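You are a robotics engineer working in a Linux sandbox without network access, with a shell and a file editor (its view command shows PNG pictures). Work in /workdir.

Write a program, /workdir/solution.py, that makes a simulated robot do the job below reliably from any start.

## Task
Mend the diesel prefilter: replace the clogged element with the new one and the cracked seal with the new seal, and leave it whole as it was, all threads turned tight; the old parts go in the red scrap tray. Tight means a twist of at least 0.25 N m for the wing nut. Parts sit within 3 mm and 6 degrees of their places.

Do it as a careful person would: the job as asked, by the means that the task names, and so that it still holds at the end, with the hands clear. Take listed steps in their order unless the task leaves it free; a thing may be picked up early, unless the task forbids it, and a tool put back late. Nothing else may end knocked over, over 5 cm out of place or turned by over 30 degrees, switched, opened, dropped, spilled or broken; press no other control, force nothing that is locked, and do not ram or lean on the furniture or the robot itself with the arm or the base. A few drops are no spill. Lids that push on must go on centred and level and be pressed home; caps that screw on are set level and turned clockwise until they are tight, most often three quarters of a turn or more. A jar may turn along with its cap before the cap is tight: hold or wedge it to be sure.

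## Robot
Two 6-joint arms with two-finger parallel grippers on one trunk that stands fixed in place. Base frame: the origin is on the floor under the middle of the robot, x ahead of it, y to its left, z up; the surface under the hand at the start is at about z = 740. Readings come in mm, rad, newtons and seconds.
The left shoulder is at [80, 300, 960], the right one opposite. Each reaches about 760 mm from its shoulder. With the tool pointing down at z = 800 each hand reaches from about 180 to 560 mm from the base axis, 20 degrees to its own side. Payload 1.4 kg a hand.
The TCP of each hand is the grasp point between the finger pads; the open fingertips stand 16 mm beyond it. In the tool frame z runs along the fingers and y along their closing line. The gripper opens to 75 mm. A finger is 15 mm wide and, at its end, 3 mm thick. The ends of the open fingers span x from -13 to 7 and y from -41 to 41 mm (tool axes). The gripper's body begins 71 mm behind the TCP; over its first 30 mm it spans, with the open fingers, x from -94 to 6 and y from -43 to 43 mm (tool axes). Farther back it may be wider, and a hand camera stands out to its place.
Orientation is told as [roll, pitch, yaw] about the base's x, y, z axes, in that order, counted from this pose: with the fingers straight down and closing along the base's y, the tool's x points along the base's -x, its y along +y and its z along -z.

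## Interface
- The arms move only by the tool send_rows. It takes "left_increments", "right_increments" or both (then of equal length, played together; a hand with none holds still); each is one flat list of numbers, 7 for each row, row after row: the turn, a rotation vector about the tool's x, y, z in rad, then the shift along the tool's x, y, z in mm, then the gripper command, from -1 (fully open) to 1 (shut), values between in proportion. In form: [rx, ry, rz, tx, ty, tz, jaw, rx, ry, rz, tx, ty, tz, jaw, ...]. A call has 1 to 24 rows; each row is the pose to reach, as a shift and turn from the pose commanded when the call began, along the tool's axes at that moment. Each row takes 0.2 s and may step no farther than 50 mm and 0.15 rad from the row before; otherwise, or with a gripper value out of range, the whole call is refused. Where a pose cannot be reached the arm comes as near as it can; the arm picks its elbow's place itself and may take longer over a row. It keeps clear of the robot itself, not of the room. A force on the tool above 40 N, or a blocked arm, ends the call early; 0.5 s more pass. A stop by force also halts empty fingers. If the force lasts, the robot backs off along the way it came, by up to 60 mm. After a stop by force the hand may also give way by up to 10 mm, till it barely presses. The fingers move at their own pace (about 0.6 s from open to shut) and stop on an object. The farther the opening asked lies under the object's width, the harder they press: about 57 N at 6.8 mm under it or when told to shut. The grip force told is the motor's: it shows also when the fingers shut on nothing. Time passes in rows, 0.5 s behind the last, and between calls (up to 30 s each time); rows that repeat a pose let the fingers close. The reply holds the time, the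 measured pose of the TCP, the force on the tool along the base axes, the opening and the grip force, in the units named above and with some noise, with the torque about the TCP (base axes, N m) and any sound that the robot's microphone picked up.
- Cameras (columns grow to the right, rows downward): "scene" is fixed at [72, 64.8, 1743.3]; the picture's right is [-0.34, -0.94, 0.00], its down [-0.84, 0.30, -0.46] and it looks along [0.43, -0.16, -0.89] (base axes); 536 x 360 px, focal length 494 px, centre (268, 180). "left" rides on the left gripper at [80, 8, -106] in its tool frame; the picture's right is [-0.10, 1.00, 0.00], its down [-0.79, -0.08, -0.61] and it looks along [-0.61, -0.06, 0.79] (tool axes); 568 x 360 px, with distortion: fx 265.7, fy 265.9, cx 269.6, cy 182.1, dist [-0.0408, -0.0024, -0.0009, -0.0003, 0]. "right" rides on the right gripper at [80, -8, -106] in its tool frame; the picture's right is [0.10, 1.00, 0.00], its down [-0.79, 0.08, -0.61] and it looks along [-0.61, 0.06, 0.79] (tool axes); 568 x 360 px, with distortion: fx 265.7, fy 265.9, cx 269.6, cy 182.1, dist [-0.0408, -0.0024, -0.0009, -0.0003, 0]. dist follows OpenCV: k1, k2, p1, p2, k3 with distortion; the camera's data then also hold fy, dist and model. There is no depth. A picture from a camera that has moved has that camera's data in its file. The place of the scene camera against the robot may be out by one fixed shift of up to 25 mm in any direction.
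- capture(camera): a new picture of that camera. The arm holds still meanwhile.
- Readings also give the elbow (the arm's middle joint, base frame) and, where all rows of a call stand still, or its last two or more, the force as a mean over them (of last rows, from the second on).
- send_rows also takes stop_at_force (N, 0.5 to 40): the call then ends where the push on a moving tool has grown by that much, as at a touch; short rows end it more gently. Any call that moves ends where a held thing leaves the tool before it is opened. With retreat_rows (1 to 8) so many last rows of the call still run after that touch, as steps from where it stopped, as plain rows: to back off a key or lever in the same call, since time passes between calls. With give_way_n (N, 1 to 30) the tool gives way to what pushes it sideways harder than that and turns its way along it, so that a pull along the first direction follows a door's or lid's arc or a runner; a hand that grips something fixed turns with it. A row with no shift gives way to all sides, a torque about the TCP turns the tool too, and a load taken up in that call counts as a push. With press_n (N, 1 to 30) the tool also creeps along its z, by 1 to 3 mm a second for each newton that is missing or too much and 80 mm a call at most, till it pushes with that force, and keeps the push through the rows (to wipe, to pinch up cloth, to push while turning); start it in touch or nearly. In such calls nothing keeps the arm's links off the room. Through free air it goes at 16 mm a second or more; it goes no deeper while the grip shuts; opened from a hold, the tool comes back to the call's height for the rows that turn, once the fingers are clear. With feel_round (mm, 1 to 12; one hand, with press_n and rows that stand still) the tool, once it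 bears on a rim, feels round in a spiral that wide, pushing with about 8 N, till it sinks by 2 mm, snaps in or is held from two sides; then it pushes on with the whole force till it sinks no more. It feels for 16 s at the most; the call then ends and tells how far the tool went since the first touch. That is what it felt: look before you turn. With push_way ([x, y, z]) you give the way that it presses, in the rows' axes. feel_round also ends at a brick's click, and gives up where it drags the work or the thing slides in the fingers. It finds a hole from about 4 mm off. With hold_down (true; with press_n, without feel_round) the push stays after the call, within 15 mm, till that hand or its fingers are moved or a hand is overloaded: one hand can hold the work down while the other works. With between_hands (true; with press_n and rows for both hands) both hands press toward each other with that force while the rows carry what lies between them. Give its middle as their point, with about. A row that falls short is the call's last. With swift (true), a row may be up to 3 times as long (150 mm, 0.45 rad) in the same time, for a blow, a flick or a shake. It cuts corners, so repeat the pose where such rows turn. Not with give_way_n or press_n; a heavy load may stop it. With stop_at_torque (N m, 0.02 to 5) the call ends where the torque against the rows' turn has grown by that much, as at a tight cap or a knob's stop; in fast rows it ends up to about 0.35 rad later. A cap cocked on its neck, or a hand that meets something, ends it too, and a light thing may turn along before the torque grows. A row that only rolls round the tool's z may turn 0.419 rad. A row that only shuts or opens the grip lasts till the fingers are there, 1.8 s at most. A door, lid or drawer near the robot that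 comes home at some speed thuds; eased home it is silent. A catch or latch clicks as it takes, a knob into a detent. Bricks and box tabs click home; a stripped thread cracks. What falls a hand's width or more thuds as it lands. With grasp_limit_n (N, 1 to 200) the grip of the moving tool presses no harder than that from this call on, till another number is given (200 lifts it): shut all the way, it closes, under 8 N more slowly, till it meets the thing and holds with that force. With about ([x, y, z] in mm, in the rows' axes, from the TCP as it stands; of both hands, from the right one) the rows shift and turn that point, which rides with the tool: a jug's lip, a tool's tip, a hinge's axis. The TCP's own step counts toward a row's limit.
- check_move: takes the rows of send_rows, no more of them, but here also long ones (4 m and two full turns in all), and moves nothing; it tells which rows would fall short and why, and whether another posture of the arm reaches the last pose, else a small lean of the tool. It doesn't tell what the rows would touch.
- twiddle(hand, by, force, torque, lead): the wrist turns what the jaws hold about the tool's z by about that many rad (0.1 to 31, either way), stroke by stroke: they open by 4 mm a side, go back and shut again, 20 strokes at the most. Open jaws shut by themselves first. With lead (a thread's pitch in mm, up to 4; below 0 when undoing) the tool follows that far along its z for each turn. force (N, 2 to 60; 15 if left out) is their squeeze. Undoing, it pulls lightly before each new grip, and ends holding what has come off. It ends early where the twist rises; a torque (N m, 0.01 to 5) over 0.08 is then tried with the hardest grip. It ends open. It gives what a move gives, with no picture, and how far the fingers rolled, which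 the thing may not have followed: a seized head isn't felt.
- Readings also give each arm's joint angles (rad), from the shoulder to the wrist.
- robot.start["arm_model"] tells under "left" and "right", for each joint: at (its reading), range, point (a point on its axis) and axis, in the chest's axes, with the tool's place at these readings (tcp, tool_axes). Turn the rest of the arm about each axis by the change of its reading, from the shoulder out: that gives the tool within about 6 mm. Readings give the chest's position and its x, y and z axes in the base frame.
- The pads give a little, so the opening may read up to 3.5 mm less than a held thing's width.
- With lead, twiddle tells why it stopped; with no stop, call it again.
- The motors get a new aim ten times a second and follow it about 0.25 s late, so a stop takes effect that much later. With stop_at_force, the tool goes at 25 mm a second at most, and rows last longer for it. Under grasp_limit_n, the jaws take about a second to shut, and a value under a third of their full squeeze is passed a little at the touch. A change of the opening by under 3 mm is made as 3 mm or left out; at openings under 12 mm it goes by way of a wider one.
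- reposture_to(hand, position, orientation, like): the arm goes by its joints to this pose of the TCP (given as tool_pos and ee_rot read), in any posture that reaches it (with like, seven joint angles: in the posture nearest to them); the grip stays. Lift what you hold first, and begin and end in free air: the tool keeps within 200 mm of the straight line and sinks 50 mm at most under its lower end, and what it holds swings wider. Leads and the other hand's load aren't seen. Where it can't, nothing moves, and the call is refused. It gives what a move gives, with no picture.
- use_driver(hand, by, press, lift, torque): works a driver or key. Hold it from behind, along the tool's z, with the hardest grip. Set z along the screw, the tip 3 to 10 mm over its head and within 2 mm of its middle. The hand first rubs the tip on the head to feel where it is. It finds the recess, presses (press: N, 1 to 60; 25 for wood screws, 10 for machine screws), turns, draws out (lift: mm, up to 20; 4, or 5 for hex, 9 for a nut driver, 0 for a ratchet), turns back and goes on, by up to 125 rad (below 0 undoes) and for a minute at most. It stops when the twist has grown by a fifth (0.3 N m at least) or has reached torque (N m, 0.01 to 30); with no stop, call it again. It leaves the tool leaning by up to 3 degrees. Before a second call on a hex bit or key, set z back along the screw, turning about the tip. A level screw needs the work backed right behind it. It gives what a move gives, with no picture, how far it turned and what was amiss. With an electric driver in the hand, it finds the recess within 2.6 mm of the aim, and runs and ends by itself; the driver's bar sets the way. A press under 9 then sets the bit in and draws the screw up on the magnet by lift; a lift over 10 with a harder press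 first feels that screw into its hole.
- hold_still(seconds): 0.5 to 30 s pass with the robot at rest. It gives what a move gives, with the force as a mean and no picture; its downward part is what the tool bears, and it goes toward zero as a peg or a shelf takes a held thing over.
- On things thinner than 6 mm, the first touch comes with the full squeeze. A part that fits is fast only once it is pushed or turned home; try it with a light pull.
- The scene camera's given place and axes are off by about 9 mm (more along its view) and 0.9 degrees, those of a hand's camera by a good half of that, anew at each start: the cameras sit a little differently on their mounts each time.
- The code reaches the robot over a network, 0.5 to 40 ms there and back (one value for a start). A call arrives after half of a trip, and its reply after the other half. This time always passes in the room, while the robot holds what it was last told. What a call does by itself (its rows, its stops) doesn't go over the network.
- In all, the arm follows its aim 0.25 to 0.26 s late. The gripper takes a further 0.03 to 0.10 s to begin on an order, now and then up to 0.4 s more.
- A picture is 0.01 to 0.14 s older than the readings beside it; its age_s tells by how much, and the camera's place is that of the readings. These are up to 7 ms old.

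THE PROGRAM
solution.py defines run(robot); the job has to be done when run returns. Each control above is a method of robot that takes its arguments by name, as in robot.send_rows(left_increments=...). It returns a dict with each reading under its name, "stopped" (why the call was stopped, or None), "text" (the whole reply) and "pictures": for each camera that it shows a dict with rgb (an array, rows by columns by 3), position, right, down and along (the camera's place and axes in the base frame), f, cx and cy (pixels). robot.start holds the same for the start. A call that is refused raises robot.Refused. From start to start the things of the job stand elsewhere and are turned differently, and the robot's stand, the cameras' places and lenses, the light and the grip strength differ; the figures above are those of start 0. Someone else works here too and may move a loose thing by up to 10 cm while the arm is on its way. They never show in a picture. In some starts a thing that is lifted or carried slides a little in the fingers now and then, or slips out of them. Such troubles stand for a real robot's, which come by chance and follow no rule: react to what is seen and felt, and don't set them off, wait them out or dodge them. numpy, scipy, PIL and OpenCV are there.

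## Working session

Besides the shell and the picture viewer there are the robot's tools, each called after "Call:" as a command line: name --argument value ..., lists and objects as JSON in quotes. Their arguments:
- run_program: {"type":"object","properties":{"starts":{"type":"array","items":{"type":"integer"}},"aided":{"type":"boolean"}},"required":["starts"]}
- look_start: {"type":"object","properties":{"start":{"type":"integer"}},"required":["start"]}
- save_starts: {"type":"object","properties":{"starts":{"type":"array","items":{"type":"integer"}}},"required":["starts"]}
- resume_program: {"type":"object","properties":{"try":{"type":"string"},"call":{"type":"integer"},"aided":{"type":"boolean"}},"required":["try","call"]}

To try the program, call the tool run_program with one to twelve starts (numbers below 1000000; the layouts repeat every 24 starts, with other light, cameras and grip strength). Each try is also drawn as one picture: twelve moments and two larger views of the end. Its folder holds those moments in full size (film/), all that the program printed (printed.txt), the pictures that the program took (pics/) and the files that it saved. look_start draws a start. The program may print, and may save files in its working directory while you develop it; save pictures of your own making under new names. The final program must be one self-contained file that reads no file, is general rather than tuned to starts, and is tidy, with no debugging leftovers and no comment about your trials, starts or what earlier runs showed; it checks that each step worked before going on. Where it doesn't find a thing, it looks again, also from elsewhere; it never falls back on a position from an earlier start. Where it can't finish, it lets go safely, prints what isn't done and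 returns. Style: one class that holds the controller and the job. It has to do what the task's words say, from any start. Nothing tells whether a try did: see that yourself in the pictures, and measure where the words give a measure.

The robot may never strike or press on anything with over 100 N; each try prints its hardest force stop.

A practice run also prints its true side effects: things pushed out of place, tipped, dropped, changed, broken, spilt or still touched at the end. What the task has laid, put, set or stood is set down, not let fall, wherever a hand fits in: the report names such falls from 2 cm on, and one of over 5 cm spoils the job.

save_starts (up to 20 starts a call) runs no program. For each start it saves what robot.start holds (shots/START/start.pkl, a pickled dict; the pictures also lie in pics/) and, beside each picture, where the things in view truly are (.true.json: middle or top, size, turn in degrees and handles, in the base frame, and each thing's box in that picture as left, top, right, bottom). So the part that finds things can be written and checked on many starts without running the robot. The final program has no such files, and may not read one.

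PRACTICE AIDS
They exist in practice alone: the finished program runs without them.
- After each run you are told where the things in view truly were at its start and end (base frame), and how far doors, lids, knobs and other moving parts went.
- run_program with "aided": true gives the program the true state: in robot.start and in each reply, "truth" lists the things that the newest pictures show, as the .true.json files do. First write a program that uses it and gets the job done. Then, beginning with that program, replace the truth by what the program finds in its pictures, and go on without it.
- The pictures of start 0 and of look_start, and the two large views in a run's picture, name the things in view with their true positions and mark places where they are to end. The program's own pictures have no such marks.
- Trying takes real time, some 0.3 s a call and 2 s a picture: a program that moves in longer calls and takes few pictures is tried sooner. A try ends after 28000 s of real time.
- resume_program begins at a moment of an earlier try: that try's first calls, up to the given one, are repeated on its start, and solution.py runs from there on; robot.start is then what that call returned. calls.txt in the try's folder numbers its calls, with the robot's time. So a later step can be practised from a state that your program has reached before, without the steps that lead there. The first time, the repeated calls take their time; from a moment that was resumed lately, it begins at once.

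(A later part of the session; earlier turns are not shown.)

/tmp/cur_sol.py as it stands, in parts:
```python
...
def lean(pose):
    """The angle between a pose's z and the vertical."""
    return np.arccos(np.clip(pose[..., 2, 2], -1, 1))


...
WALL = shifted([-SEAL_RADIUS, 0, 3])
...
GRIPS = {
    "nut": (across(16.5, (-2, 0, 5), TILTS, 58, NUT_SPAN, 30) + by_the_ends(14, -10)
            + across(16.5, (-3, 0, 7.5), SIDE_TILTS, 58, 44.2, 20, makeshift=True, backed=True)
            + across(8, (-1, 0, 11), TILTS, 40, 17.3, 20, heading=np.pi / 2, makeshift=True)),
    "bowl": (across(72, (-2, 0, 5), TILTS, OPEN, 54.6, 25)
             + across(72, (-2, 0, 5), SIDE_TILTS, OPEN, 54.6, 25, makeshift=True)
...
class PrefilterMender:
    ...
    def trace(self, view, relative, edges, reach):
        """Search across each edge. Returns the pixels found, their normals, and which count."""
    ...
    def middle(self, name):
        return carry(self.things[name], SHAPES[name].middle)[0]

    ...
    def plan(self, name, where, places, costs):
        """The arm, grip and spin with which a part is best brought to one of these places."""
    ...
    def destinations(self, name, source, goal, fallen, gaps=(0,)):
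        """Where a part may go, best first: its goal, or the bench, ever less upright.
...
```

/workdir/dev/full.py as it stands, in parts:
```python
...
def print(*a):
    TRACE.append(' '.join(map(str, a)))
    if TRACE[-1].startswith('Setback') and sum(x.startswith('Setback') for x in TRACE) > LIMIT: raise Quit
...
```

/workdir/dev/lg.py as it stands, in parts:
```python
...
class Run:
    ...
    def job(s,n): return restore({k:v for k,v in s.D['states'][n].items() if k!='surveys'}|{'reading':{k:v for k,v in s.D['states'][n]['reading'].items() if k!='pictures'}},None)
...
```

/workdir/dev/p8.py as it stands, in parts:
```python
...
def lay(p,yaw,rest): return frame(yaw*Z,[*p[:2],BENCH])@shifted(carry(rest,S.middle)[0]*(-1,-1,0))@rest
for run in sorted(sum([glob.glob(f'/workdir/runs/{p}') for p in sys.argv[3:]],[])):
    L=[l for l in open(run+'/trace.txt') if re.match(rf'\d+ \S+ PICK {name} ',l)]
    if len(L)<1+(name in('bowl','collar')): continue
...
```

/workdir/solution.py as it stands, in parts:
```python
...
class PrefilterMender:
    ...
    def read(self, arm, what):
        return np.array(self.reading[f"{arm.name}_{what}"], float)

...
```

```bash
cd /workdir && cat src/60_handle.py && cat dev/full.py && cat dev/lg.py
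```

```text
    # ------------------------------------------------------------ picking and placing

    def lower(self, arm, goal, tolerance=1.0, point=(0, 0, 0), short=10):
        """Come down on a pose: settle just short of it, between the fingers' planes, then go on."""
        start = self.goal_tool(arm)
        stopped = self.glide(arm, self.backed_off(goal, short), 15)
        if stopped or np.linalg.norm(gap(self.tool(arm), self.goal_tool(arm))[:3]) > 15:
            self.glide(arm, start)
            raise Setback("something is in the hand's way")
        self.settle(arm, self.backed_off(goal, short), tolerance, point)

    @staticmethod
    def backed_off(tool, by):
        return shifted(by * unit(Z - tool[2, 1] * tool[:3, 1])) @ tool

    def withdraw(self, arm, top):
        """Take the open fingers off a part, and rise to a pose above it."""
        self.glide(arm, self.backed_off(self.tool(arm), 16), 15)
        self.glide(arm, top, 25)

    def pick(self, name, plan):
        """Look closely at a part, grip it and lift it clear."""
        arm, grip, on_stud = plan.arm, plan.grip, self.on_stud(name)
        before = self.things[name]
        top = self.way_out(plan.start, plan.start @ grip.tool)[-1]
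        self.travel(arm, top, grip.gape)
        view = self.look_round(arm)
        if not on_stud:
            there = self.measure(view, name) and np.linalg.norm(gap(before, self.things[name])[:3]) < 12
            if not (self.review(view, but=[name]) and there):
                raise Setback(f"the {name} or something near it has moved")
        spin = np.linalg.inv(before) @ plan.start
        tool = self.things[name] @ spin @ grip.tool
        try:
            self.lower(arm, tool, short=14)
            self.insist(self.glide(arm, shifted(-4 * grip.backed * Z) @ tool, 8))
            if not grip.backed:
                within = 1.4 if name in RINGS else 2.5
                self.settle(arm, tool, within, 11 * Z, within, tries=3)
            opening = self.jaws(arm, 0, grasp_limit_n=grip.force)
            if abs(opening - grip.width) > 3:
                raise Setback(f"the fingers did not get hold of the {name}")
        except Setback:
            self.jaws(arm, grip.gape)
            self.withdraw(arm, top)
            raise
        hold, held = np.linalg.inv(grip.tool), self.tool(arm)
        off = (np.linalg.inv(held) @ self.things.pop(name) - hold)[:3, 3]
        arm.load, arm.grip, arm.hold = name, grip, shifted(off * (1, 0, 1)) @ hold
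        self.insist(self.glide(arm, shifted((top[2, 3] - held[2, 3]) * Z) @ held, 14))
        self.trim(arm)

    def shove(self, name):
        """Push a fallen part that no grip fits a little way into the open."""
        shoving = self.setbacks and self.fallen(name) and not self.on_stud(name) and self.shoving(name)
        if shoving:
            arm, way = shoving
            self.travel(arm, way[0], FORK)
            self.lower(arm, way[1], 3, short=4)
            for pose in way[1:]:
                self.glide(arm, pose, 6)
            self.last_seen = self.middle(name)
            del self.things[name]

    def check_load(self, arm, view):
        """Measure how the part sits in the fingers: much as before, or slid and swung between them."""
        def slid(change):
            return shifted(10 * Z) @ change @ shifted(-10 * Z) @ arm.hold

        name, tool = arm.load, self.view_tool(view)
        sizes = (1.5, 0.4, 1.5, 0.05, 0.05, 0.03) if name in RINGS else (1.5, 0.4, 1.5, 0.01, 0.05, 0.01)
        root = 100 * gap(arm.hold, slid(step(np.diag(sizes) / 100)))
        pose, doubt = tool @ arm.hold, root.T @ root
        near = self.recognise(view, name, pose, doubt, pose)
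        starts = [None, near.pose]
        if near.share < 0.75:
            swings, drops = grid([-0.2, 0, 0.2], np.arange(0, SHAPES[name].bounds[1][2] / 3.5, 5)).T
            starts += list(tool @ slid(turned(Y, swings)) @ shifted(np.outer(drops, -Z)))
        fits = [self.recognise(view, name, pose, 16 * doubt, start) for start in starts]
        if name in RINGS and not arm.grip.backed:
            rolled = pose @ WALL @ turned(Y, np.arange(-0.75, 1.2, 0.15)) @ np.linalg.inv(WALL)
            fits += [self.recognise(view, name, pose, doubt, pose) for pose in rolled]
        near.merit += 0.06
        fit = self.best(fit for fit in [near, *fits]
                        if name not in RINGS or 8.5 < (np.linalg.inv(tool) @ fit.pose @ WALL)[2, 3] < 18)
        if fit and fit.share > 0.5 and fit.count > 15:
            arm.hold = np.linalg.inv(tool) @ fit.pose

    def bring_over(self, arm, places, costs):
        """Carry the load over the best of these places. Returns that place, or None."""
        for _ in range(4):
            tool = np.linalg.inv(arm.hold)
            place = self.best_stance(arm, arm.load, tool, arm.grip.gape, places, costs)[1]
            if place is None:
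                return None
            self.travel(arm, self.way_out(place, place @ tool)[-1])
            view = self.look_round(arm)
            self.check_load(arm, view)
            if not self.review(view):
                raise Setback("something has moved near the place")
            if np.linalg.norm(gap(np.eye(4), arm.hold @ tool) / np.repeat([5, 0.1], 3)) < 1:
                return place
        raise Setback(f"the {arm.load} does not sit still in the fingers")

    def let_go(self, arm, place, top):
        """Release the load where it stands, and rise."""
        if np.linalg.norm(gap(self.tool(arm), self.goal_tool(arm))[:3]) > 2 or arm.load == "bowl":
            self.retrim(arm, np.zeros(6))
            self.glide(arm, shifted(-0.5 * Z) @ self.tool(arm))
        self.things[arm.load], arm.load = place, None
        self.jaws(arm, arm.grip.gape)
        self.withdraw(arm, top)

    def set_down(self, arm, place, floor):
        """Stand the load on the bench or in the tray, from just above. A slight lean rights itself."""
        tool, top = place @ np.linalg.inv(arm.hold), self.goal_tool(arm)
        self.lower(arm, tool, 2.5)
        self.insist(self.glide(arm, shifted((-1 if arm.load in RINGS else -4) * Z) @ tool, 6))
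        if lean(place) < 1:
            place = frame(bearing(place[:3, 0]) * Z, place[:3, 3])
        lowest = carry(place, SHAPES[arm.load].shell)[:, 2].min()
        self.let_go(arm, shifted((floor - lowest) * Z) @ place, top)

    def check_nut(self, arm):
        """Measure the held nut as it bears on the stud: if it seems too high, it is farther from the camera."""
        self.check_load(arm, self.look_round(arm))
        tool, ray = self.tool(arm), (arm.hold - arm.mount)[:3, 3]
        error = min(BENCH + STUD_TOP + 0.5 - (tool @ arm.hold)[2, 3], 0)
        arm.hold = shifted(ray * error / (tool[2, :3] @ ray)) @ arm.hold

    def thread_on(self, arm, place):
        """Lower the load over the stud, centring it before each narrow spot."""
        name, top = arm.load, self.goal_tool(arm)
        gates, end = GATES[name]

        def tool_at(foot):
            return shifted(aside + (foot - end) * Z) @ place @ np.linalg.inv(arm.hold)

        ahead, aside = unit(np.cross(top[:3, 1], Z)), 0
        self.settle(arm, tool_at(STUD_TOP + 14), 4, arm.hold[:3, 3], 8)
        for foot, mouth in gates:
            for attempt, aside in enumerate(np.outer((0, 0, 2, -2, 4, -4), ahead)):
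                self.insist(self.glide(arm, tool_at(foot + 7), 14))
                if attempt or foot < STUD_TOP - 20:
                    self.check_load(arm, self.look_round(arm))
                self.settle(arm, tool_at(foot + 5), 0.6, carry(arm.hold, mouth * Z)[0], tries=4)
                deepest = foot - 12 if foot > end + 20 else end
                self.glide(arm, tool_at(deepest - 4 * (deepest == end and name not in RINGS)), 6)
                if name == "nut":
                    self.check_nut(arm)
                off = (self.tool(arm) @ arm.hold - place)[:3, 3] - (deepest - end) * Z
                if off[2] < np.clip((foot - deepest) / 2, 3.5, 6) and (name != "nut" or np.hypot(*off[:2]) < 2.2):
                    break
            else:
                self.glide(arm, top, 14)
                raise Setback(f"the {name} does not go over the stud")
        if name in RINGS:
            self.settle(arm, tool_at(end), 0.7, arm.hold[:3, 3], 2, tries=4)
        elif deepest > end:
            self.insist(self.glide(arm, tool_at(end - 4), 8))
        self.let_go(arm, place, top)

    def arrived(self, name, goal):
        """Whether a part, as last seen, lies where it should."""
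        pose = self.things[name]
        if goal == "tray":
            x, y, z = carry(np.linalg.inv(self.things["tray"]), self.middle(name))[0]
            return abs(x) < 50 and abs(y) < 80 and z < (20 if name in RINGS else 42)
        if goal == "bench":
            return distance(SHAPES["head"], carry(np.linalg.inv(self.things["head"]), self.middle(name)))[0] > 55
        off = gap(self.things["head"], pose)
        if name in RINGS:
            return self.on_stud(name) and self.clasping(name, 1) is not None
        highest = GATES[name][1] + (3 if name == "nut" else 6.5)
        return np.hypot(*off[:2]) < 4 and off[2] < highest and lean(pose) < 0.2

    def holder(self, name):
        return next((arm for arm in self.arms if arm.load == name), None)

    def transfer(self, name, goal):
        """Bring a part to the bench, the tray or the stud, by way of the bench if need be."""
        for _ in range(6):
            arm = self.holder(name)
            if goal == "tray" and (not arm or goal not in self.things):
                self.locate("tray")
            if not arm:
                self.locate(name)
                if self.arrived(name, goal):
                    return
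                choices = self.destinations(name, self.middle(name), goal, self.fallen(name))
                plan = next(filter(None, (self.plan(name, where, *stances) for where, stances in choices)), None)
                if not plan:
                    self.shove(name)
                    raise Setback(f"no hand can get at the {name}")
                self.pick(name, plan)
                arm = plan.arm
            here = (self.tool(arm) @ arm.hold)[:3, 3]
            for where, stances in self.destinations(name, here, goal, arm.grip.makeshift, (0, 4, 10)):
                place = self.bring_over(arm, *stances)
                if place is not None:
                    break
            else:
                raise Setback(f"the {name} cannot be put down as it is held")
            if where == "stud":
                self.thread_on(arm, place)
            else:
                self.set_down(arm, place, BENCH + TRAY_FLOOR * (where == "tray"))
        raise Setback(f"the {name} does not stay where it is put")

TN={'new seal':'new seal','new element':'new element','collar':'element collar','bowl':'filter bowl','nut':'wing nut','old element':'clogged element','old seal':'cracked seal','rest':'seal rest','tray':'red scrap tray','leaflet':'leaflet'}
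HT={'new seal':6,'old seal':6,'new element':60,'old element':60,'collar':19,'bowl':92,'nut':23,'rest':12,'tray':30,'leaflet':265}
TRACE = []; _print = print
class Quit(BaseException): pass
def print(*a):
    TRACE.append(' '.join(map(str, a)))
    if TRACE[-1].startswith('Setback') and sum(x.startswith('Setback') for x in TRACE) > LIMIT: raise Quit
class Dev(PrefilterMender):
    def log(s, *a): print(s.robot.n, 't%.0f' % s.reading['clock'], *a)
    def err(s, name, pose):
        H = s.things['head']; p = carry(np.linalg.inv(H) @ pose, HT[name] / 2 * Z)[0]; out = f'at {p.round(1)} lean {np.degrees(lean(pose)):.0f}'
        t = s.robot.truth.get(TN[name]); fresh = any(x['name'] == TN[name] for x in s.robot.log[-1][2].get('truth') or [])
        if 'filter bowl' in s.robot.truth and not hasattr(s, 'fc'): s.fc = np.r_[s.robot.truth['filter bowl']['centre'][:2], BENCH]
        if t and fresh and hasattr(s, 'fc'):
            out += f" err {(p - (np.r_[t['centre'][:2], sum(t['foot_top_z']) / 2] - s.fc)).round(1)} tilt {t['tilt']}"
            if name == 'nut': out += ' yawerr %.0f' % np.degrees(wrap(gap(H, pose)[5] - np.radians(t['yaw'] + 90), np.pi))
        return out
    def recognise(s, *a, **k): f = super().recognise(*a, **k); s.__dict__.setdefault('_f', []).append(f); s._f = s._f[-12:]; return f
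    def q(s, pose):
        f = min(s._f, key=lambda f: np.abs(f.pose - pose).max()) if pose is not None else s.best(s._f); s._f = []
        return f'[{f.likeness:.2f} {f.share:.2f} {f.count}]'
    def measure(s, v, n): s._f = []; ok = super().measure(v, n); s.log('measure', n, ok, s.q(s.things[n] if ok else None), s.err(n, s.things[n])); return s.cheat(n, ok)
    def measure_on_stud(s, v, n): s._f = []; ok = super().measure_on_stud(v, n); s.log('onstud', n, ok, s.q(s.things[n] if ok else None), s.err(n, s.things.get(n, s.seat(n)))); return s.cheat(n, ok)
    def cheat(s, n, ok):
        t = s.robot.truth.get(TN[n])
        if not CHEAT or not t or t['tilt'] > 2: return ok
        P = s.things['head'] @ frame(Z * np.radians(t['yaw'] + 90), np.r_[t['centre'][:2], sum(t['foot_top_z']) / 2 - HT[n] / 2] - s.fc)
        if not ok or (n in RINGS and s.on_stud(n)): s.things[n] = P
        return True
    def spot(s, v, n): ok = super().spot(v, n); s.log('spot', n, ok, s.err(n, s.things[n]) if ok else ''); return ok
    def check_load(s, arm, v):
        h = arm.hold; s._f = []; r = super().check_load(arm, v); P = s.view_tool(v) @ arm.hold; d = gap(h, arm.hold)
        s.log('load', arm.load, s.q(P), 'change %.1f %.0f' % (np.linalg.norm(d[:3]), np.degrees(np.linalg.norm(d[3:]))), 'open', s.opening(arm), s.err(arm.load, P)); return r
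    def sight_head(s, v, *a):
        b = s.view_tool(v); ok = super().sight_head(v, *a); d = np.linalg.norm((s.view_tool(v) - b)[:3, 3])
        if not ok or d > 1.5: s.log('head', v.arm.name, ok, 'shift %.1f' % d)
        return ok
    def settle(s, arm, goal, *a, **k):
        n = s.robot.n; ok = super().settle(arm, goal, *a, **k)
        if not ok: s.log('settle FAILED', (s.tool(arm) - goal)[:3, 3])
        return ok
    def pick(s, n, plan):
        s.log('PICK', n, plan.arm.name, 'grip', [g.tool.tobytes() for g in GRIPS[n]].index(plan.grip.tool.tobytes()), 'cost %.1f' % plan.cost); super().pick(n, plan); s.log('picked', s.opening(plan.arm))
    def let_go(s, arm, place, *a): s.log('let go', arm.load, 'off', (s.tool(arm) @ arm.hold - place)[:3, 3].round(1), 'F', s.read(arm, 'force')); super().let_go(arm, place, *a)
    def send(s, arm, *a, **k):
        n = len(s.robot.log)
        try: return super().send(arm, *a, **k)
        finally:
            for _, _, o in s.robot.log[n:]:
                x = [x[:150] for x in o['text'].split('\n') if 'heard' in x or 'out of reach' in x]
                if x or o['stopped']: s.log('!!', (o['stopped'] or '')[:80], *x, '@', '/'.join(f.name for f in traceback.extract_stack()[-4:-1]))
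    def persist(s, action, *a):
        s.log('== STEP', action.__name__, *a); s.stage = getattr(s, 'stage', -1) + 1
        return s.stage < getattr(s, 'skip', 0) or super().persist(action, *a)
def finish(job):
    open('trace.txt', 'w').write('\n'.join(TRACE) + '\n'); job.robot.save()
    _print('t=%.0f' % job.reading['clock'], ' | '.join(x[:70] for x in TRACE if x.startswith(('Setback', 'Not done', 'The filter', 'Traceback')))[:400])
def run(robot):
    job = begin(robot, *RESUME, cls=Dev)
    if RESUME: job.skip, job.stage = job.stage, -1
    try: job.mend()
    except Quit: pass
    except Exception: print(traceback.format_exc())
    finally: finish(job)
RESUME = (); LIMIT = 8; CHEAT = False
import sys,pickle,glob; sys.path.insert(0,'/workdir/dev')
src=''.join(open(f).read() for f in sorted(glob.glob('/workdir/src/[1-8]*.py')))+open('/workdir/dev/rec.py').read()
import os; open(f'/tmp/cs{os.getpid()}','w').write(src); os.replace(f'/tmp/cs{os.getpid()}','/tmp/cur_sol.py'); sys.path.insert(0,'/tmp')
from cur_sol import *
from mont import mont
class Run:
    def __init__(s,name):
        s.D=pickle.load(open(glob.glob(f'/workdir/runs/{name}*/log.pkl')[0],'rb')); s.n0=s.D['n']-len(s.D['log'])+1
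    def call(s,n): return s.D['log'][n-s.n0]
    def job(s,n): return restore({k:v for k,v in s.D['states'][n].items() if k!='surveys'}|{'reading':{k:v for k,v in s.D['states'][n]['reading'].items() if k!='pictures'}},None)
    def caps(s): return [n for n in range(s.n0+1,s.D['n']+1) if s.call(n)[0]=='capture']
    def truth(s,n):
        t={}
        for m in range(s.n0,n+1):
            for x in s.call(m)[2].get('truth') or []: t[x['name']]=x
        return t
    def view(s,n,after=True):
        j=s.job(n if after else n-1); name,k,o=s.call(n); j.robot=SimpleNamespace(capture=lambda **k:o)
        return j,j.look(j.arms[HANDS.index(k['camera'])])
def up(v,s): return cv2.resize(np.clip(np.asarray(v.lens['rgb'],np.float32)*v.arm.gain,0,255).astype(np.uint8),None,fx=s,fy=s,interpolation=cv2.INTER_CUBIC)
def px(j,v,P): return j.project(v,carry(np.linalg.inv(j.camera(v)),P))
def dots(im,uv,s,col=(0,255,0),r=1):
    for u in np.atleast_2d(uv):
        if np.all(np.abs(u)<2000): cv2.circle(im,tuple(np.round(((u+.5)*s-.5)*16).astype(int).tolist()),int(r*16),col,-1,cv2.LINE_AA,4)
def crop(im,c,s,w,h=None,tag=None):
    h=h or w; c=np.ravel(c)
    M=np.float32([[1,0,-round(c[0]*s-w/2)],[0,1,-round(c[1]*s-h/2)]]); im=np.ascontiguousarray(cv2.warpAffine(im,M,(w,h))[::-1,::-1])
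    if tag is not None: cv2.putText(im,str(tag),(3,13),0,.45,(0,0,0),3); cv2.putText(im,str(tag),(3,13),0,.45,(255,255,0),1)
    return im
def sheet(ims,cols=4): mont(ims,'/tmp/m.png',cols,rot=False)
def ray(j,v,uv):
    p=v.lens; K=np.array([[p['f'],0,p['cx']-.5],[0,p['fy'],p['cy']-.5],[0,0,1]])
    n=cv2.undistortPoints(np.asarray(uv,float).reshape(-1,1,2),K,np.array(p['dist'],float)).reshape(-1,2); C=j.camera(v)
    return C[:3,3],np.c_[n,np.ones(len(n))]@C[:3,:3].T
def rectify(j,v,origin,ex,ey,w,h,s):
    g=grid(np.arange(h*s),np.arange(w*s)); P=np.asarray(origin,float)+np.outer(g[:,1]/s,ex)+np.outer(g[:,0]/s,ey)
    return cv2.remap(up(v,1),np.float32(px(j,v,P)).reshape(int(h*s),int(w*s),2),None,cv2.INTER_CUBIC)
TN={'new seal':'new seal','new element':'new element','collar':'element collar','bowl':'filter bowl','nut':'wing nut','old element':'clogged element','old seal':'cracked seal','rest':'seal rest','tray':'red scrap tray','leaflet':'leaflet'}
HT={'new seal':6,'old seal':6,'new element':60,'old element':60,'collar':19,'bowl':92,'nut':23,'rest':12,'tray':30,'leaflet':265}
def tpose(j,t,name,fc=None):
    t=t[TN[name]]; H=j.things['head']; c=np.round(H[:2,3]/50)*50 if fc is None else np.array(fc[:2])
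    return H@frame(Z*np.radians(t['yaw']+90),[*(t['centre'][:2]-c),sum(t['foot_top_z'])/2-BENCH-HT[name]/2])
```

```bash
cd /workdir && cat > dev/p9.py <<'EOF'
# grips chosen for the loose old seal, from logged states
from lg import *
import re
for run in sorted(sum([glob.glob(f'/workdir/runs/{p}') for p in sys.argv[1:]],[])):
    for l in open(run+'/trace.txt'):
        m=re.match(r'(\d+) \S+ PICK old seal',l)
        if m:
            R=Run(run.split('/')[-1]); j=R.job(int(m[1])); j.setbacks=0; n='old seal'
            w,st=next(j.destinations(n,j.middle(n),'tray',False)); p=j.plan(n,w,*st)
            P=np.linalg.inv(j.things['head'])@j.things[n]
            s=f"{run[-3:]}/{m[1]} at {P[:3,3].round(1)} lean {np.degrees(lean(P)):.0f}"
            if p:
                w=(p.start@WALL-j.things['head'])[:3,3]; i=[g is p.grip for g in GRIPS[n]].index(True); s+=f" {p.arm.name} grip {i} lean# {i%17//5} cost {p.cost:.1f} r {np.hypot(*w[:2]):.1f} z {w[2]:.1f}"
            print(s); del R; break
EOF
cd dev && ./par 'python p9.py "053_*"' 'python p9.py "054_*"'; sed -n 1,138p ../src/20_shapes.py | grep -n "def distance" -A22
```

```text
178/208 at [ 0.  -0.1 61.3] lean 3 right grip 1 lean# 0 cost 8.9 r 25.8 z 65.7
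192/217 at [-0.   0.  60.4] lean 3 left grip 5 lean# 1 cost 15.3 r 26.1 z 62.5
195/223 at [ 0.2 -0.1 59.5] lean 6 left grip 1 lean# 0 cost 11.4 r 25.4 z 65.0
198/210 at [ 0.   0.3 62.9] lean 3 right grip 1 lean# 0 cost 8.8 r 25.8 z 66.9
199/229 at [ 0.6 -1.  61.8] lean 4 left grip 1 lean# 0 cost 10.0 r 24.6 z 66.7
200/214 at [-0.4  0.9 61.8] lean 3 right grip 1 lean# 0 cost 10.9 r 25.6 z 65.5
201/222 at [-0.2  0.6 60.7] lean 2 left grip 18 lean# 0 cost 11.2 r 26.3 z 64.7
202/212 at [ 0.4 -0.2 62.8] lean 2 left grip 1 lean# 0 cost 9.1 r 25.5 z 66.4
203/226 at [ 0.2 -0.3 60.2] lean 7 left grip 20 lean# 0 cost 13.5 r 25.1 z 66.4
204/210 at [ 0.1  0.4 62.5] lean 2 right grip 1 lean# 0 cost 9.2 r 25.9 z 66.2
205/217 at [ 0.9  0.7 61.5] lean 1 left grip 18 lean# 0 cost 9.7 r 25.1 z 65.0
206/211 at [ 1.   0.7 59.7] lean 9 left grip 0 lean# 0 cost 14.7 r 25.4 z 63.8
207/213 at [ 0.8 -0.1 61.7] lean 3 left grip 1 lean# 0 cost 8.5 r 25.4 z 66.2
208/219 at [ 0.  -0.9 62. ] lean 4 left grip 18 lean# 0 cost 8.1 r 25.1 z 66.7
209/224 at [ 0.3  0.3 61.8] lean 1 left grip 18 lean# 0 cost 8.8 r 25.8 z 65.2
210/222 at [ 0.9  0.6 61.8] lean 1 left grip 1 lean# 0 cost 8.6 r 25.8 z 65.2
211/213 at [ 0.6  0.2 61.8] lean 4 left grip 1 lean# 0 cost 7.5 r 25.5 z 66.4
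212/219 at [ 0.3  0.4 60.8] lean 3 left grip 18 lean# 0 cost 9.2 r 25.9 z 65.3
213/215 at [ 0.3  0.4 62.3] lean 6 left grip 1 lean# 0 cost 9.9 r 25.7 z 66.7
214/217 at [ 0.4 -0.  62.6] lean 3 left grip 1 lean# 0 cost 8.2 r 25.6 z 66.7
215/222 at [ 0.4 -0.7 60.8] lean 6 left grip 1 lean# 0 cost 9.3 r 24.8 z 66.4
216/227 at [ 0.1  0.3 60.5] lean 4 right grip 5 lean# 1 cost 16.0 r 26.2 z 62.7
217/219 at [ 0.6 -0.5 60.7] lean 7 left grip 1 lean# 0 cost 9.3 r 24.7 z 66.7
218/215 at [ 0.1 -0.1 61.5] lean 1 left grip 18 lean# 0 cost 9.4 r 25.8 z 64.9
99:def distance(shape, points):
100-    """How far points, given in a thing's axes, lie outside its cylinders and boxes."""
101-    def outside(*excess):
102-        return (np.sqrt(sum(np.maximum(part, 0) ** 2 for part in excess))
103-                + np.minimum(np.max(excess, axis=0), 0))
104-
105-    x, y, z = points.T
106-    return np.min(
107-        [outside(np.hypot(x - at_x, y - at_y) - radius, np.maximum(foot - z, z - top))
108-         for at_x, at_y, radius, foot, top in shape.cylinders]
109-        + [outside(*(np.abs(carry(np.linalg.inv(middle), points)) - half).T)
110-           for middle, half in shape.boxes], axis=0)
111-
112-
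113-def box(low, high, pose=np.eye(4)):
114-    """A box between two corners, as the pose of its middle and its half sizes."""
115-    return pose @ shifted(np.add(low, high) / 2), np.subtract(high, low) / 2
116-
117-
118-def patch(points, colour, weight, normals=(0, 0, 0), slants=FACING):
119-    """Where a colour is expected or, with a negative weight, not expected.
120-
121-    A point counts only while the cosine between its normal and the ray lies within the slants.
```

```bash
cd /workdir && dev/mk full.py && python -c "import ast;ast.parse(open('solution.py').read());print('ok')"
```

```text
ok
```

Call:
run_program --starts '[216,203,225,226,227,228,229,230,231,232,233,234]' --aided true

```text
start 216: the program ran to its end; ended at 1411 s after 938 calls; force stops 0; side effects: none; picture: runs/070_start216/film.png
truly, at the start (base frame, mm): new seal middle [472.0, -271.0, 755.0], turned -96.0 degrees; new element middle [381.0, -235.0, 770.0], turned 101.0 degrees; element collar middle [500.0, -150.0, 872.0], turned -90.0 degrees; filter bowl middle [500.0, -150.0, 842.0], turned -90.0 degrees; wing nut middle [500.0, -150.0, 899.0], turned -90.0 degrees; clogged element middle [500.0, -150.0, 833.0], turned -90.0 degrees; cracked seal middle [500.0, -150.0, 793.0], turned -90.0 degrees; scrap top [500.0, 120.0, 744.0], turned -90.0 degrees; seal rest middle [472.0, -271.0, 746.0], turned -96.0 degrees; red scrap tray middle [500.0, 120.0, 755.0], turned -90.0 degrees; leaflet middle [735.0, -116.0, 873.0], turned -79.0 degrees
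truly, at the end (base frame, mm): new seal middle [500.0, -150.0, 793.0], turned -80.0 degrees; new element middle [500.0, -150.0, 833.0], turned -49.0 degrees; element collar middle [501.0, -150.0, 872.0], turned -91.0 degrees; filter bowl middle [326.0, -191.0, 786.0], turned -113.0 degrees; wing nut middle [380.0, -375.0, 752.0], turned -62.0 degrees; clogged element middle [485.0, 71.0, 774.0], turned 58.0 degrees; cracked seal middle [483.0, 138.0, 747.0], turned 30.0 degrees; scrap top [500.0, 120.0, 744.0], turned -90.0 degrees; seal rest middle [472.0, -271.0, 746.0], turned -96.0 degrees; red scrap tray middle [500.0, 120.0, 755.0], turned -90.0 degrees; leaflet middle [735.0, -116.0, 873.0], turned -79.0 degrees
t=1411 Setback: the nut does not come off | Setback: the nut does not come off | Setback: the nut does not come off | Setback: the nut does not come off | Setback: the fingers did not get hold of the old seal | Setback: the fingers did not get hold of the old seal | Setback: the fingers did not get hold of the old seal | Setback: the fingers did not get hold of the old seal | Setback: the bowl or somethi

start 203: the program ran to its end; ended at 895 s after 512 calls; force stops 0; side effects: none; picture: runs/070_start203/film.png
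truly, at the start (base frame, mm): new seal middle [490.0, -374.0, 755.0], turned -72.0 degrees; new element middle [406.0, -264.0, 770.0], turned -155.0 degrees; filter bowl middle [500.0, -150.0, 842.0], turned -90.0 degrees; wing nut middle [500.0, -150.0, 899.0], turned -90.0 degrees; clogged element middle [500.0, -150.0, 833.0], turned -90.0 degrees; cracked seal middle [500.0, -150.0, 793.0], turned -90.0 degrees; scrap top [500.0, 120.0, 744.0], turned -90.0 degrees; seal rest middle [490.0, -374.0, 746.0], turned -72.0 degrees; red scrap tray middle [500.0, 120.0, 755.0], turned -90.0 degrees; leaflet middle [708.0, -65.0, 873.0], turned -99.0 degrees
truly, at the end (base frame, mm): new seal middle [500.0, -150.0, 793.0], turned -75.0 degrees; new element middle [500.0, -150.0, 833.0], turned 56.0 degrees; element collar middle [501.0, -150.0, 872.0], turned -77.0 degrees; filter bowl middle [500.0, -149.0, 842.0], turned -92.0 degrees; wing nut middle [500.0, -150.0, 900.0], turned -123.0 degrees; clogged element middle [490.0, 75.0, 774.0], turned -64.0 degrees; cracked seal middle [487.0, 147.0, 747.0], turned 154.0 degrees; scrap top [500.0, 120.0, 744.0], turned -90.0 degrees; seal rest middle [490.0, -374.0, 746.0], turned -72.0 degrees
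t=895 The filter is mended.

start 225: the program ran to its end; ended at 880 s after 495 calls; force stops 0; side effects: none; picture: runs/070_start225/film.png
truly, at the start (base frame, mm): new seal middle [272.0, -164.0, 755.0], turned -69.0 degrees; new element middle [321.0, -71.0, 770.0], turned 42.0 degrees; element collar middle [450.0, -50.0, 872.0], turned -90.0 degrees; filter bowl middle [450.0, -50.0, 842.0], turned -90.0 degrees; wing nut middle [450.0, -50.0, 899.0], turned -90.0 degrees; clogged element middle [450.0, -50.0, 833.0], turned -90.0 degrees; cracked seal middle [450.0, -50.0, 793.0], turned -90.0 degrees; scrap top [450.0, 220.0, 744.0], turned -90.0 degrees; red scrap tray middle [450.0, 220.0, 755.0], turned -90.0 degrees; seal rest middle [272.0, -164.0, 746.0], turned -69.0 degrees; leaflet middle [698.0, 33.0, 873.0], turned -105.0 degrees
truly, at the end (base frame, mm): new seal middle [450.0, -50.0, 793.0], turned 112.0 degrees; new element middle [450.0, -50.0, 833.0], turned 52.0 degrees; element collar middle [450.0, -49.0, 872.0], turned 58.0 degrees; filter bowl middle [450.0, -50.0, 842.0], turned 89.0 degrees; wing nut middle [450.0, -50.0, 900.0], turned -146.0 degrees; clogged element middle [449.0, 267.0, 774.0], turned -15.0 degrees; cracked seal middle [475.0, 195.0, 747.0], turned -44.0 degrees; scrap top [450.0, 220.0, 744.0], turned -90.0 degrees; red scrap tray middle [450.0, 220.0, 755.0], turned -90.0 degrees; seal rest middle [272.0, -164.0, 746.0], turned -69.0 degrees
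t=880 The filter is mended.

start 226: the program ran to its end; ended at 863 s after 488 calls; force stops 0; side effects: none; picture: runs/070_start226/film.png
truly, at the start (base frame, mm): new seal middle [266.0, -325.0, 755.0], turned -100.0 degrees; new element middle [440.0, -109.0, 770.0], turned -172.0 degrees; element collar middle [350.0, -150.0, 872.0], turned -90.0 degrees; filter bowl middle [350.0, -150.0, 842.0], turned -90.0 degrees; wing nut middle [350.0, -150.0, 899.0], turned -90.0 degrees; clogged element middle [350.0, -150.0, 833.0], turned -90.0 degrees; cracked seal middle [350.0, -150.0, 793.0], turned -90.0 degrees; scrap top [350.0, 120.0, 744.0], turned -90.0 degrees; seal rest middle [266.0, -325.0, 746.0], turned -100.0 degrees; red scrap tray middle [350.0, 120.0, 755.0], turned -90.0 degrees; leaflet middle [624.0, -110.0, 873.0], turned -97.0 degrees
truly, at the end (base frame, mm): new seal middle [350.0, -150.0, 793.0], turned 154.0 degrees; new element middle [350.0, -151.0, 833.0], turned -157.0 degrees; element collar middle [351.0, -150.0, 872.0], turned -105.0 degrees; filter bowl middle [350.0, -150.0, 842.0], turned -90.0 degrees; wing nut middle [350.0, -150.0, 900.0], turned -153.0 degrees; clogged element middle [350.0, 72.0, 774.0], turned 89.0 degrees; cracked seal middle [367.0, 166.0, 747.0], turned -5.0 degrees; scrap top [350.0, 120.0, 744.0], turned -90.0 degrees; seal rest middle [266.0, -324.0, 746.0], turned -100.0 degrees; red scrap tray middle [350.0, 120.0, 755.0], turned -90.0 degrees
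t=863 The filter is mended.

start 227: the program ran to its end; ended at 906 s after 523 calls; force stops 0; side effects: none; picture: runs/070_start227/film.png
truly, at the start (base frame, mm): new seal middle [490.0, -374.0, 755.0], turned -72.0 degrees; new element middle [406.0, -264.0, 770.0], turned -155.0 degrees; filter bowl middle [500.0, -150.0, 842.0], turned -90.0 degrees; wing nut middle [500.0, -150.0, 899.0], turned -90.0 degrees; clogged element middle [500.0, -150.0, 833.0], turned -90.0 degrees; cracked seal middle [500.0, -150.0, 793.0], turned -90.0 degrees; scrap top [500.0, 120.0, 744.0], turned -90.0 degrees; seal rest middle [490.0, -374.0, 746.0], turned -72.0 degrees; red scrap tray middle [500.0, 120.0, 755.0], turned -90.0 degrees; leaflet middle [708.0, -65.0, 873.0], turned -99.0 degrees
truly, at the end (base frame, mm): new seal middle [500.0, -150.0, 793.0], turned -72.0 degrees; new element middle [500.0, -150.0, 833.0], turned 56.0 degrees; element collar middle [500.0, -150.0, 872.0], turned -64.0 degrees; filter bowl middle [500.0, -150.0, 842.0], turned 56.0 degrees; wing nut middle [500.0, -150.0, 900.0], turned 56.0 degrees; clogged element middle [487.0, 71.0, 774.0], turned -64.0 degrees; cracked seal middle [491.0, 151.0, 747.0], turned 88.0 degrees; scrap top [500.0, 120.0, 744.0], turned -90.0 degrees; seal rest middle [490.0, -374.0, 746.0], turned -72.0 degrees
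t=906 The filter is mended.

start 228: the program ran to its end; ended at 860 s after 482 calls; force stops 0; side effects: none; picture: runs/070_start228/film.png
truly, at the start (base frame, mm): new seal middle [456.0, -384.0, 755.0], turned -124.0 degrees; new element middle [504.0, -156.0, 770.0], turned -99.0 degrees; element collar middle [400.0, -150.0, 872.0], turned -90.0 degrees; filter bowl middle [400.0, -150.0, 842.0], turned -90.0 degrees; wing nut middle [400.0, -150.0, 899.0], turned -90.0 degrees; clogged element middle [400.0, -150.0, 833.0], turned -90.0 degrees; cracked seal middle [400.0, -150.0, 793.0], turned -90.0 degrees; scrap top [400.0, 120.0, 744.0], turned -90.0 degrees; seal rest middle [456.0, -384.0, 746.0], turned -124.0 degrees; red scrap tray middle [400.0, 120.0, 755.0], turned -90.0 degrees; leaflet middle [683.0, -221.0, 873.0], turned -90.0 degrees
truly, at the end (base frame, mm): new seal middle [400.0, -150.0, 793.0], turned -76.0 degrees; new element middle [400.0, -150.0, 833.0], turned 112.0 degrees; element collar middle [401.0, -150.0, 872.0], turned -91.0 degrees; filter bowl middle [400.0, -149.0, 842.0], turned -91.0 degrees; wing nut middle [400.0, -150.0, 900.0], turned 30.0 degrees; clogged element middle [402.0, 72.0, 774.0], turned 74.0 degrees; cracked seal middle [402.0, 143.0, 747.0], turned -121.0 degrees; scrap top [400.0, 120.0, 744.0], turned -90.0 degrees; seal rest middle [456.0, -384.0, 746.0], turned -123.0 degrees; red scrap tray middle [400.0, 120.0, 755.0], turned -90.0 degrees
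t=860 The filter is mended.

start 229: the program ran to its end; ended at 906 s after 522 calls; force stops 0; side effects: none; picture: runs/070_start229/film.png
truly, at the start (base frame, mm): new seal middle [286.0, -172.0, 755.0], turned -57.0 degrees; new element middle [225.0, -47.0, 770.0], turned -166.0 degrees; filter bowl middle [400.0, 50.0, 842.0], turned -90.0 degrees; wing nut middle [400.0, 50.0, 899.0], turned -90.0 degrees; clogged element middle [400.0, 50.0, 833.0], turned -90.0 degrees; cracked seal middle [400.0, 50.0, 793.0], turned -90.0 degrees; scrap top [400.0, 320.0, 744.0], turned -90.0 degrees; red scrap tray middle [400.0, 320.0, 755.0], turned -90.0 degrees; seal rest middle [286.0, -172.0, 746.0], turned -57.0 degrees; leaflet middle [597.0, 75.0, 873.0], turned -84.0 degrees
truly, at the end (base frame, mm): new seal middle [400.0, 50.0, 793.0], turned -9.0 degrees; new element middle [401.0, 50.0, 833.0], turned 45.0 degrees; filter bowl middle [400.0, 49.0, 842.0], turned -93.0 degrees; wing nut middle [400.0, 50.0, 900.0], turned 2.0 degrees; clogged element middle [402.0, 273.0, 774.0], turned -78.0 degrees; cracked seal middle [399.0, 339.0, 747.0], turned 144.0 degrees; scrap top [400.0, 320.0, 744.0], turned -90.0 degrees; red scrap tray middle [400.0, 320.0, 755.0], turned -90.0 degrees; seal rest middle [285.0, -173.0, 746.0], turned -55.0 degrees
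t=906 Setback: the new element or something near it has moved | The filter is mended.

start 230: the program ran to its end; ended at 881 s after 490 calls; force stops 0; side effects: none; picture: runs/070_start230/film.png
truly, at the start (base frame, mm): new seal middle [273.0, -70.0, 755.0], turned -122.0 degrees; new element middle [521.0, 61.0, 770.0], turned -180.0 degrees; element collar middle [450.0, 50.0, 872.0], turned -90.0 degrees; filter bowl middle [450.0, 50.0, 842.0], turned -90.0 degrees; wing nut middle [450.0, 50.0, 899.0], turned -90.0 degrees; clogged element middle [450.0, 50.0, 833.0], turned -90.0 degrees; cracked seal middle [450.0, 50.0, 793.0], turned -90.0 degrees; scrap top [450.0, 320.0, 744.0], turned -90.0 degrees; red scrap tray middle [450.0, 320.0, 755.0], turned -90.0 degrees; seal rest middle [273.0, -70.0, 746.0], turned -122.0 degrees; leaflet middle [720.0, 34.0, 873.0], turned -109.0 degrees
truly, at the end (base frame, mm): new seal middle [450.0, 50.0, 793.0], turned -174.0 degrees; new element middle [450.0, 50.0, 833.0], turned -44.0 degrees; element collar middle [450.0, 49.0, 872.0], turned -89.0 degrees; filter bowl middle [451.0, 50.0, 842.0], turned -90.0 degrees; wing nut middle [450.0, 50.0, 900.0], turned 0.0 degrees; clogged element middle [452.0, 365.0, 774.0], turned 169.0 degrees; cracked seal middle [449.0, 291.0, 747.0], turned -28.0 degrees; scrap top [450.0, 320.0, 744.0], turned -90.0 degrees; red scrap tray middle [450.0, 320.0, 755.0], turned -90.0 degrees; seal rest middle [273.0, -70.0, 746.0], turned -122.0 degrees
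t=881 The filter is mended.

start 231: the program ran to its end; ended at 867 s after 500 calls; force stops 0; side effects: none; picture: runs/070_start231/film.png
truly, at the start (base frame, mm): new seal middle [350.0, -163.0, 755.0], turned -80.0 degrees; new element middle [306.0, -49.0, 770.0], turned -173.0 degrees; filter bowl middle [400.0, 50.0, 842.0], turned -90.0 degrees; wing nut middle [400.0, 50.0, 899.0], turned -90.0 degrees; clogged element middle [400.0, 50.0, 833.0], turned -90.0 degrees; cracked seal middle [400.0, 50.0, 793.0], turned -90.0 degrees; scrap top [400.0, 320.0, 744.0], turned -90.0 degrees; red scrap tray middle [400.0, 320.0, 755.0], turned -90.0 degrees; seal rest middle [350.0, -163.0, 746.0], turned -80.0 degrees; leaflet middle [673.0, 10.0, 873.0], turned -86.0 degrees
truly, at the end (base frame, mm): new seal middle [400.0, 51.0, 793.0], turned -67.0 degrees; new element middle [400.0, 49.0, 833.0], turned 36.0 degrees; filter bowl middle [400.0, 49.0, 842.0], turned 136.0 degrees; wing nut middle [400.0, 50.0, 900.0], turned 1.0 degrees; clogged element middle [398.0, 271.0, 774.0], turned -73.0 degrees; cracked seal middle [399.0, 340.0, 747.0], turned -23.0 degrees; scrap top [399.0, 320.0, 744.0], turned -90.0 degrees; red scrap tray middle [399.0, 320.0, 755.0], turned -90.0 degrees; seal rest middle [351.0, -163.0, 746.0], turned -82.0 degrees
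t=867 The filter is mended.

start 232: the program ran to its end; ended at 917 s after 532 calls; force stops 0; side effects: none; picture: runs/070_start232/film.png
truly, at the start (base frame, mm): new seal middle [362.0, -267.0, 755.0], turned -73.0 degrees; new element middle [391.0, -376.0, 770.0], turned 51.0 degrees; element collar middle [400.0, -100.0, 872.0], turned -90.0 degrees; filter bowl middle [400.0, -100.0, 842.0], turned -90.0 degrees; wing nut middle [400.0, -100.0, 899.0], turned -90.0 degrees; clogged element middle [400.0, -100.0, 833.0], turned -90.0 degrees; cracked seal middle [400.0, -100.0, 793.0], turned -90.0 degrees; scrap top [400.0, 170.0, 744.0], turned -90.0 degrees; seal rest middle [362.0, -267.0, 746.0], turned -73.0 degrees; red scrap tray middle [400.0, 170.0, 755.0], turned -90.0 degrees; leaflet middle [626.0, 26.0, 873.0], turned -86.0 degrees
truly, at the end (base frame, mm): new seal middle [399.0, -100.0, 793.0], turned -68.0 degrees; new element middle [400.0, -100.0, 833.0], turned 112.0 degrees; element collar middle [401.0, -100.0, 872.0], turned -44.0 degrees; filter bowl middle [401.0, -100.0, 842.0], turned 112.0 degrees; wing nut middle [400.0, -100.0, 900.0], turned 59.0 degrees; clogged element middle [402.0, 125.0, 774.0], turned -60.0 degrees; cracked seal middle [400.0, 197.0, 747.0], turned -62.0 degrees; scrap top [400.0, 170.0, 744.0], turned -90.0 degrees; seal rest middle [363.0, -265.0, 746.0], turned -73.0 degrees; red scrap tray middle [400.0, 170.0, 755.0], turned -90.0 degrees
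t=917 Setback: the old seal has slipped out of the fingers | The filter is mended.

start 233: the program ran to its end; ended at 918 s after 519 calls; force stops 0; side effects: none; picture: runs/070_start233/film.png
truly, at the start (base frame, mm): new seal middle [458.0, -102.0, 755.0], turned -60.0 degrees; new element middle [476.0, -238.0, 770.0], turned 29.0 degrees; element collar middle [450.0, 50.0, 872.0], turned -90.0 degrees; filter bowl middle [450.0, 50.0, 842.0], turned -90.0 degrees; wing nut middle [450.0, 50.0, 899.0], turned -90.0 degrees; clogged element middle [450.0, 50.0, 833.0], turned -90.0 degrees; cracked seal middle [450.0, 50.0, 793.0], turned -90.0 degrees; scrap top [450.0, 320.0, 744.0], turned -90.0 degrees; red scrap tray middle [450.0, 320.0, 755.0], turned -90.0 degrees; seal rest middle [458.0, -102.0, 746.0], turned -60.0 degrees; leaflet middle [672.0, 172.0, 873.0], turned -94.0 degrees
truly, at the end (base frame, mm): new seal middle [450.0, 50.0, 793.0], turned -17.0 degrees; new element middle [450.0, 49.0, 833.0], turned 31.0 degrees; element collar middle [449.0, 50.0, 872.0], turned -85.0 degrees; filter bowl middle [449.0, 50.0, 842.0], turned 135.0 degrees; wing nut middle [450.0, 50.0, 900.0], turned 5.0 degrees; clogged element middle [453.0, 368.0, 774.0], turned 169.0 degrees; cracked seal middle [453.0, 295.0, 747.0], turned -41.0 degrees; scrap top [450.0, 320.0, 744.0], turned -90.0 degrees; red scrap tray middle [450.0, 320.0, 755.0], turned -90.0 degrees; seal rest middle [458.0, -103.0, 746.0], turned -60.0 degrees
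t=918 The filter is mended.

start 234: the program ran to its end; ended at 877 s after 502 calls; force stops 0; side effects: none; picture: runs/070_start234/film.png
truly, at the start (base frame, mm): new seal middle [325.0, -272.0, 755.0], turned -82.0 degrees; new element middle [485.0, -180.0, 770.0], turned -84.0 degrees; element collar middle [400.0, -100.0, 872.0], turned -90.0 degrees; filter bowl middle [400.0, -100.0, 842.0], turned -90.0 degrees; wing nut middle [400.0, -100.0, 899.0], turned -90.0 degrees; clogged element middle [400.0, -100.0, 833.0], turned -90.0 degrees; cracked seal middle [400.0, -100.0, 793.0], turned -90.0 degrees; scrap top [400.0, 170.0, 744.0], turned -90.0 degrees; seal rest middle [325.0, -272.0, 746.0], turned -82.0 degrees; red scrap tray middle [400.0, 170.0, 755.0], turned -90.0 degrees; leaflet middle [688.0, 8.0, 873.0], turned -93.0 degrees
truly, at the end (base frame, mm): new seal middle [400.0, -100.0, 793.0], turned 41.0 degrees; new element middle [400.0, -100.0, 833.0], turned -84.0 degrees; element collar middle [400.0, -100.0, 872.0], turned -75.0 degrees; filter bowl middle [400.0, -99.0, 842.0], turned -90.0 degrees; wing nut middle [400.0, -100.0, 900.0], turned -152.0 degrees; clogged element middle [401.0, 123.0, 774.0], turned 150.0 degrees; cracked seal middle [398.0, 194.0, 747.0], turned -56.0 degrees; scrap top [400.0, 170.0, 744.0], turned -90.0 degrees; seal rest middle [325.0, -272.0, 746.0], turned -81.0 degrees; red scrap tray middle [400.0, 170.0, 755.0], turned -90.0 degrees
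t=877 The filter is mended.
```

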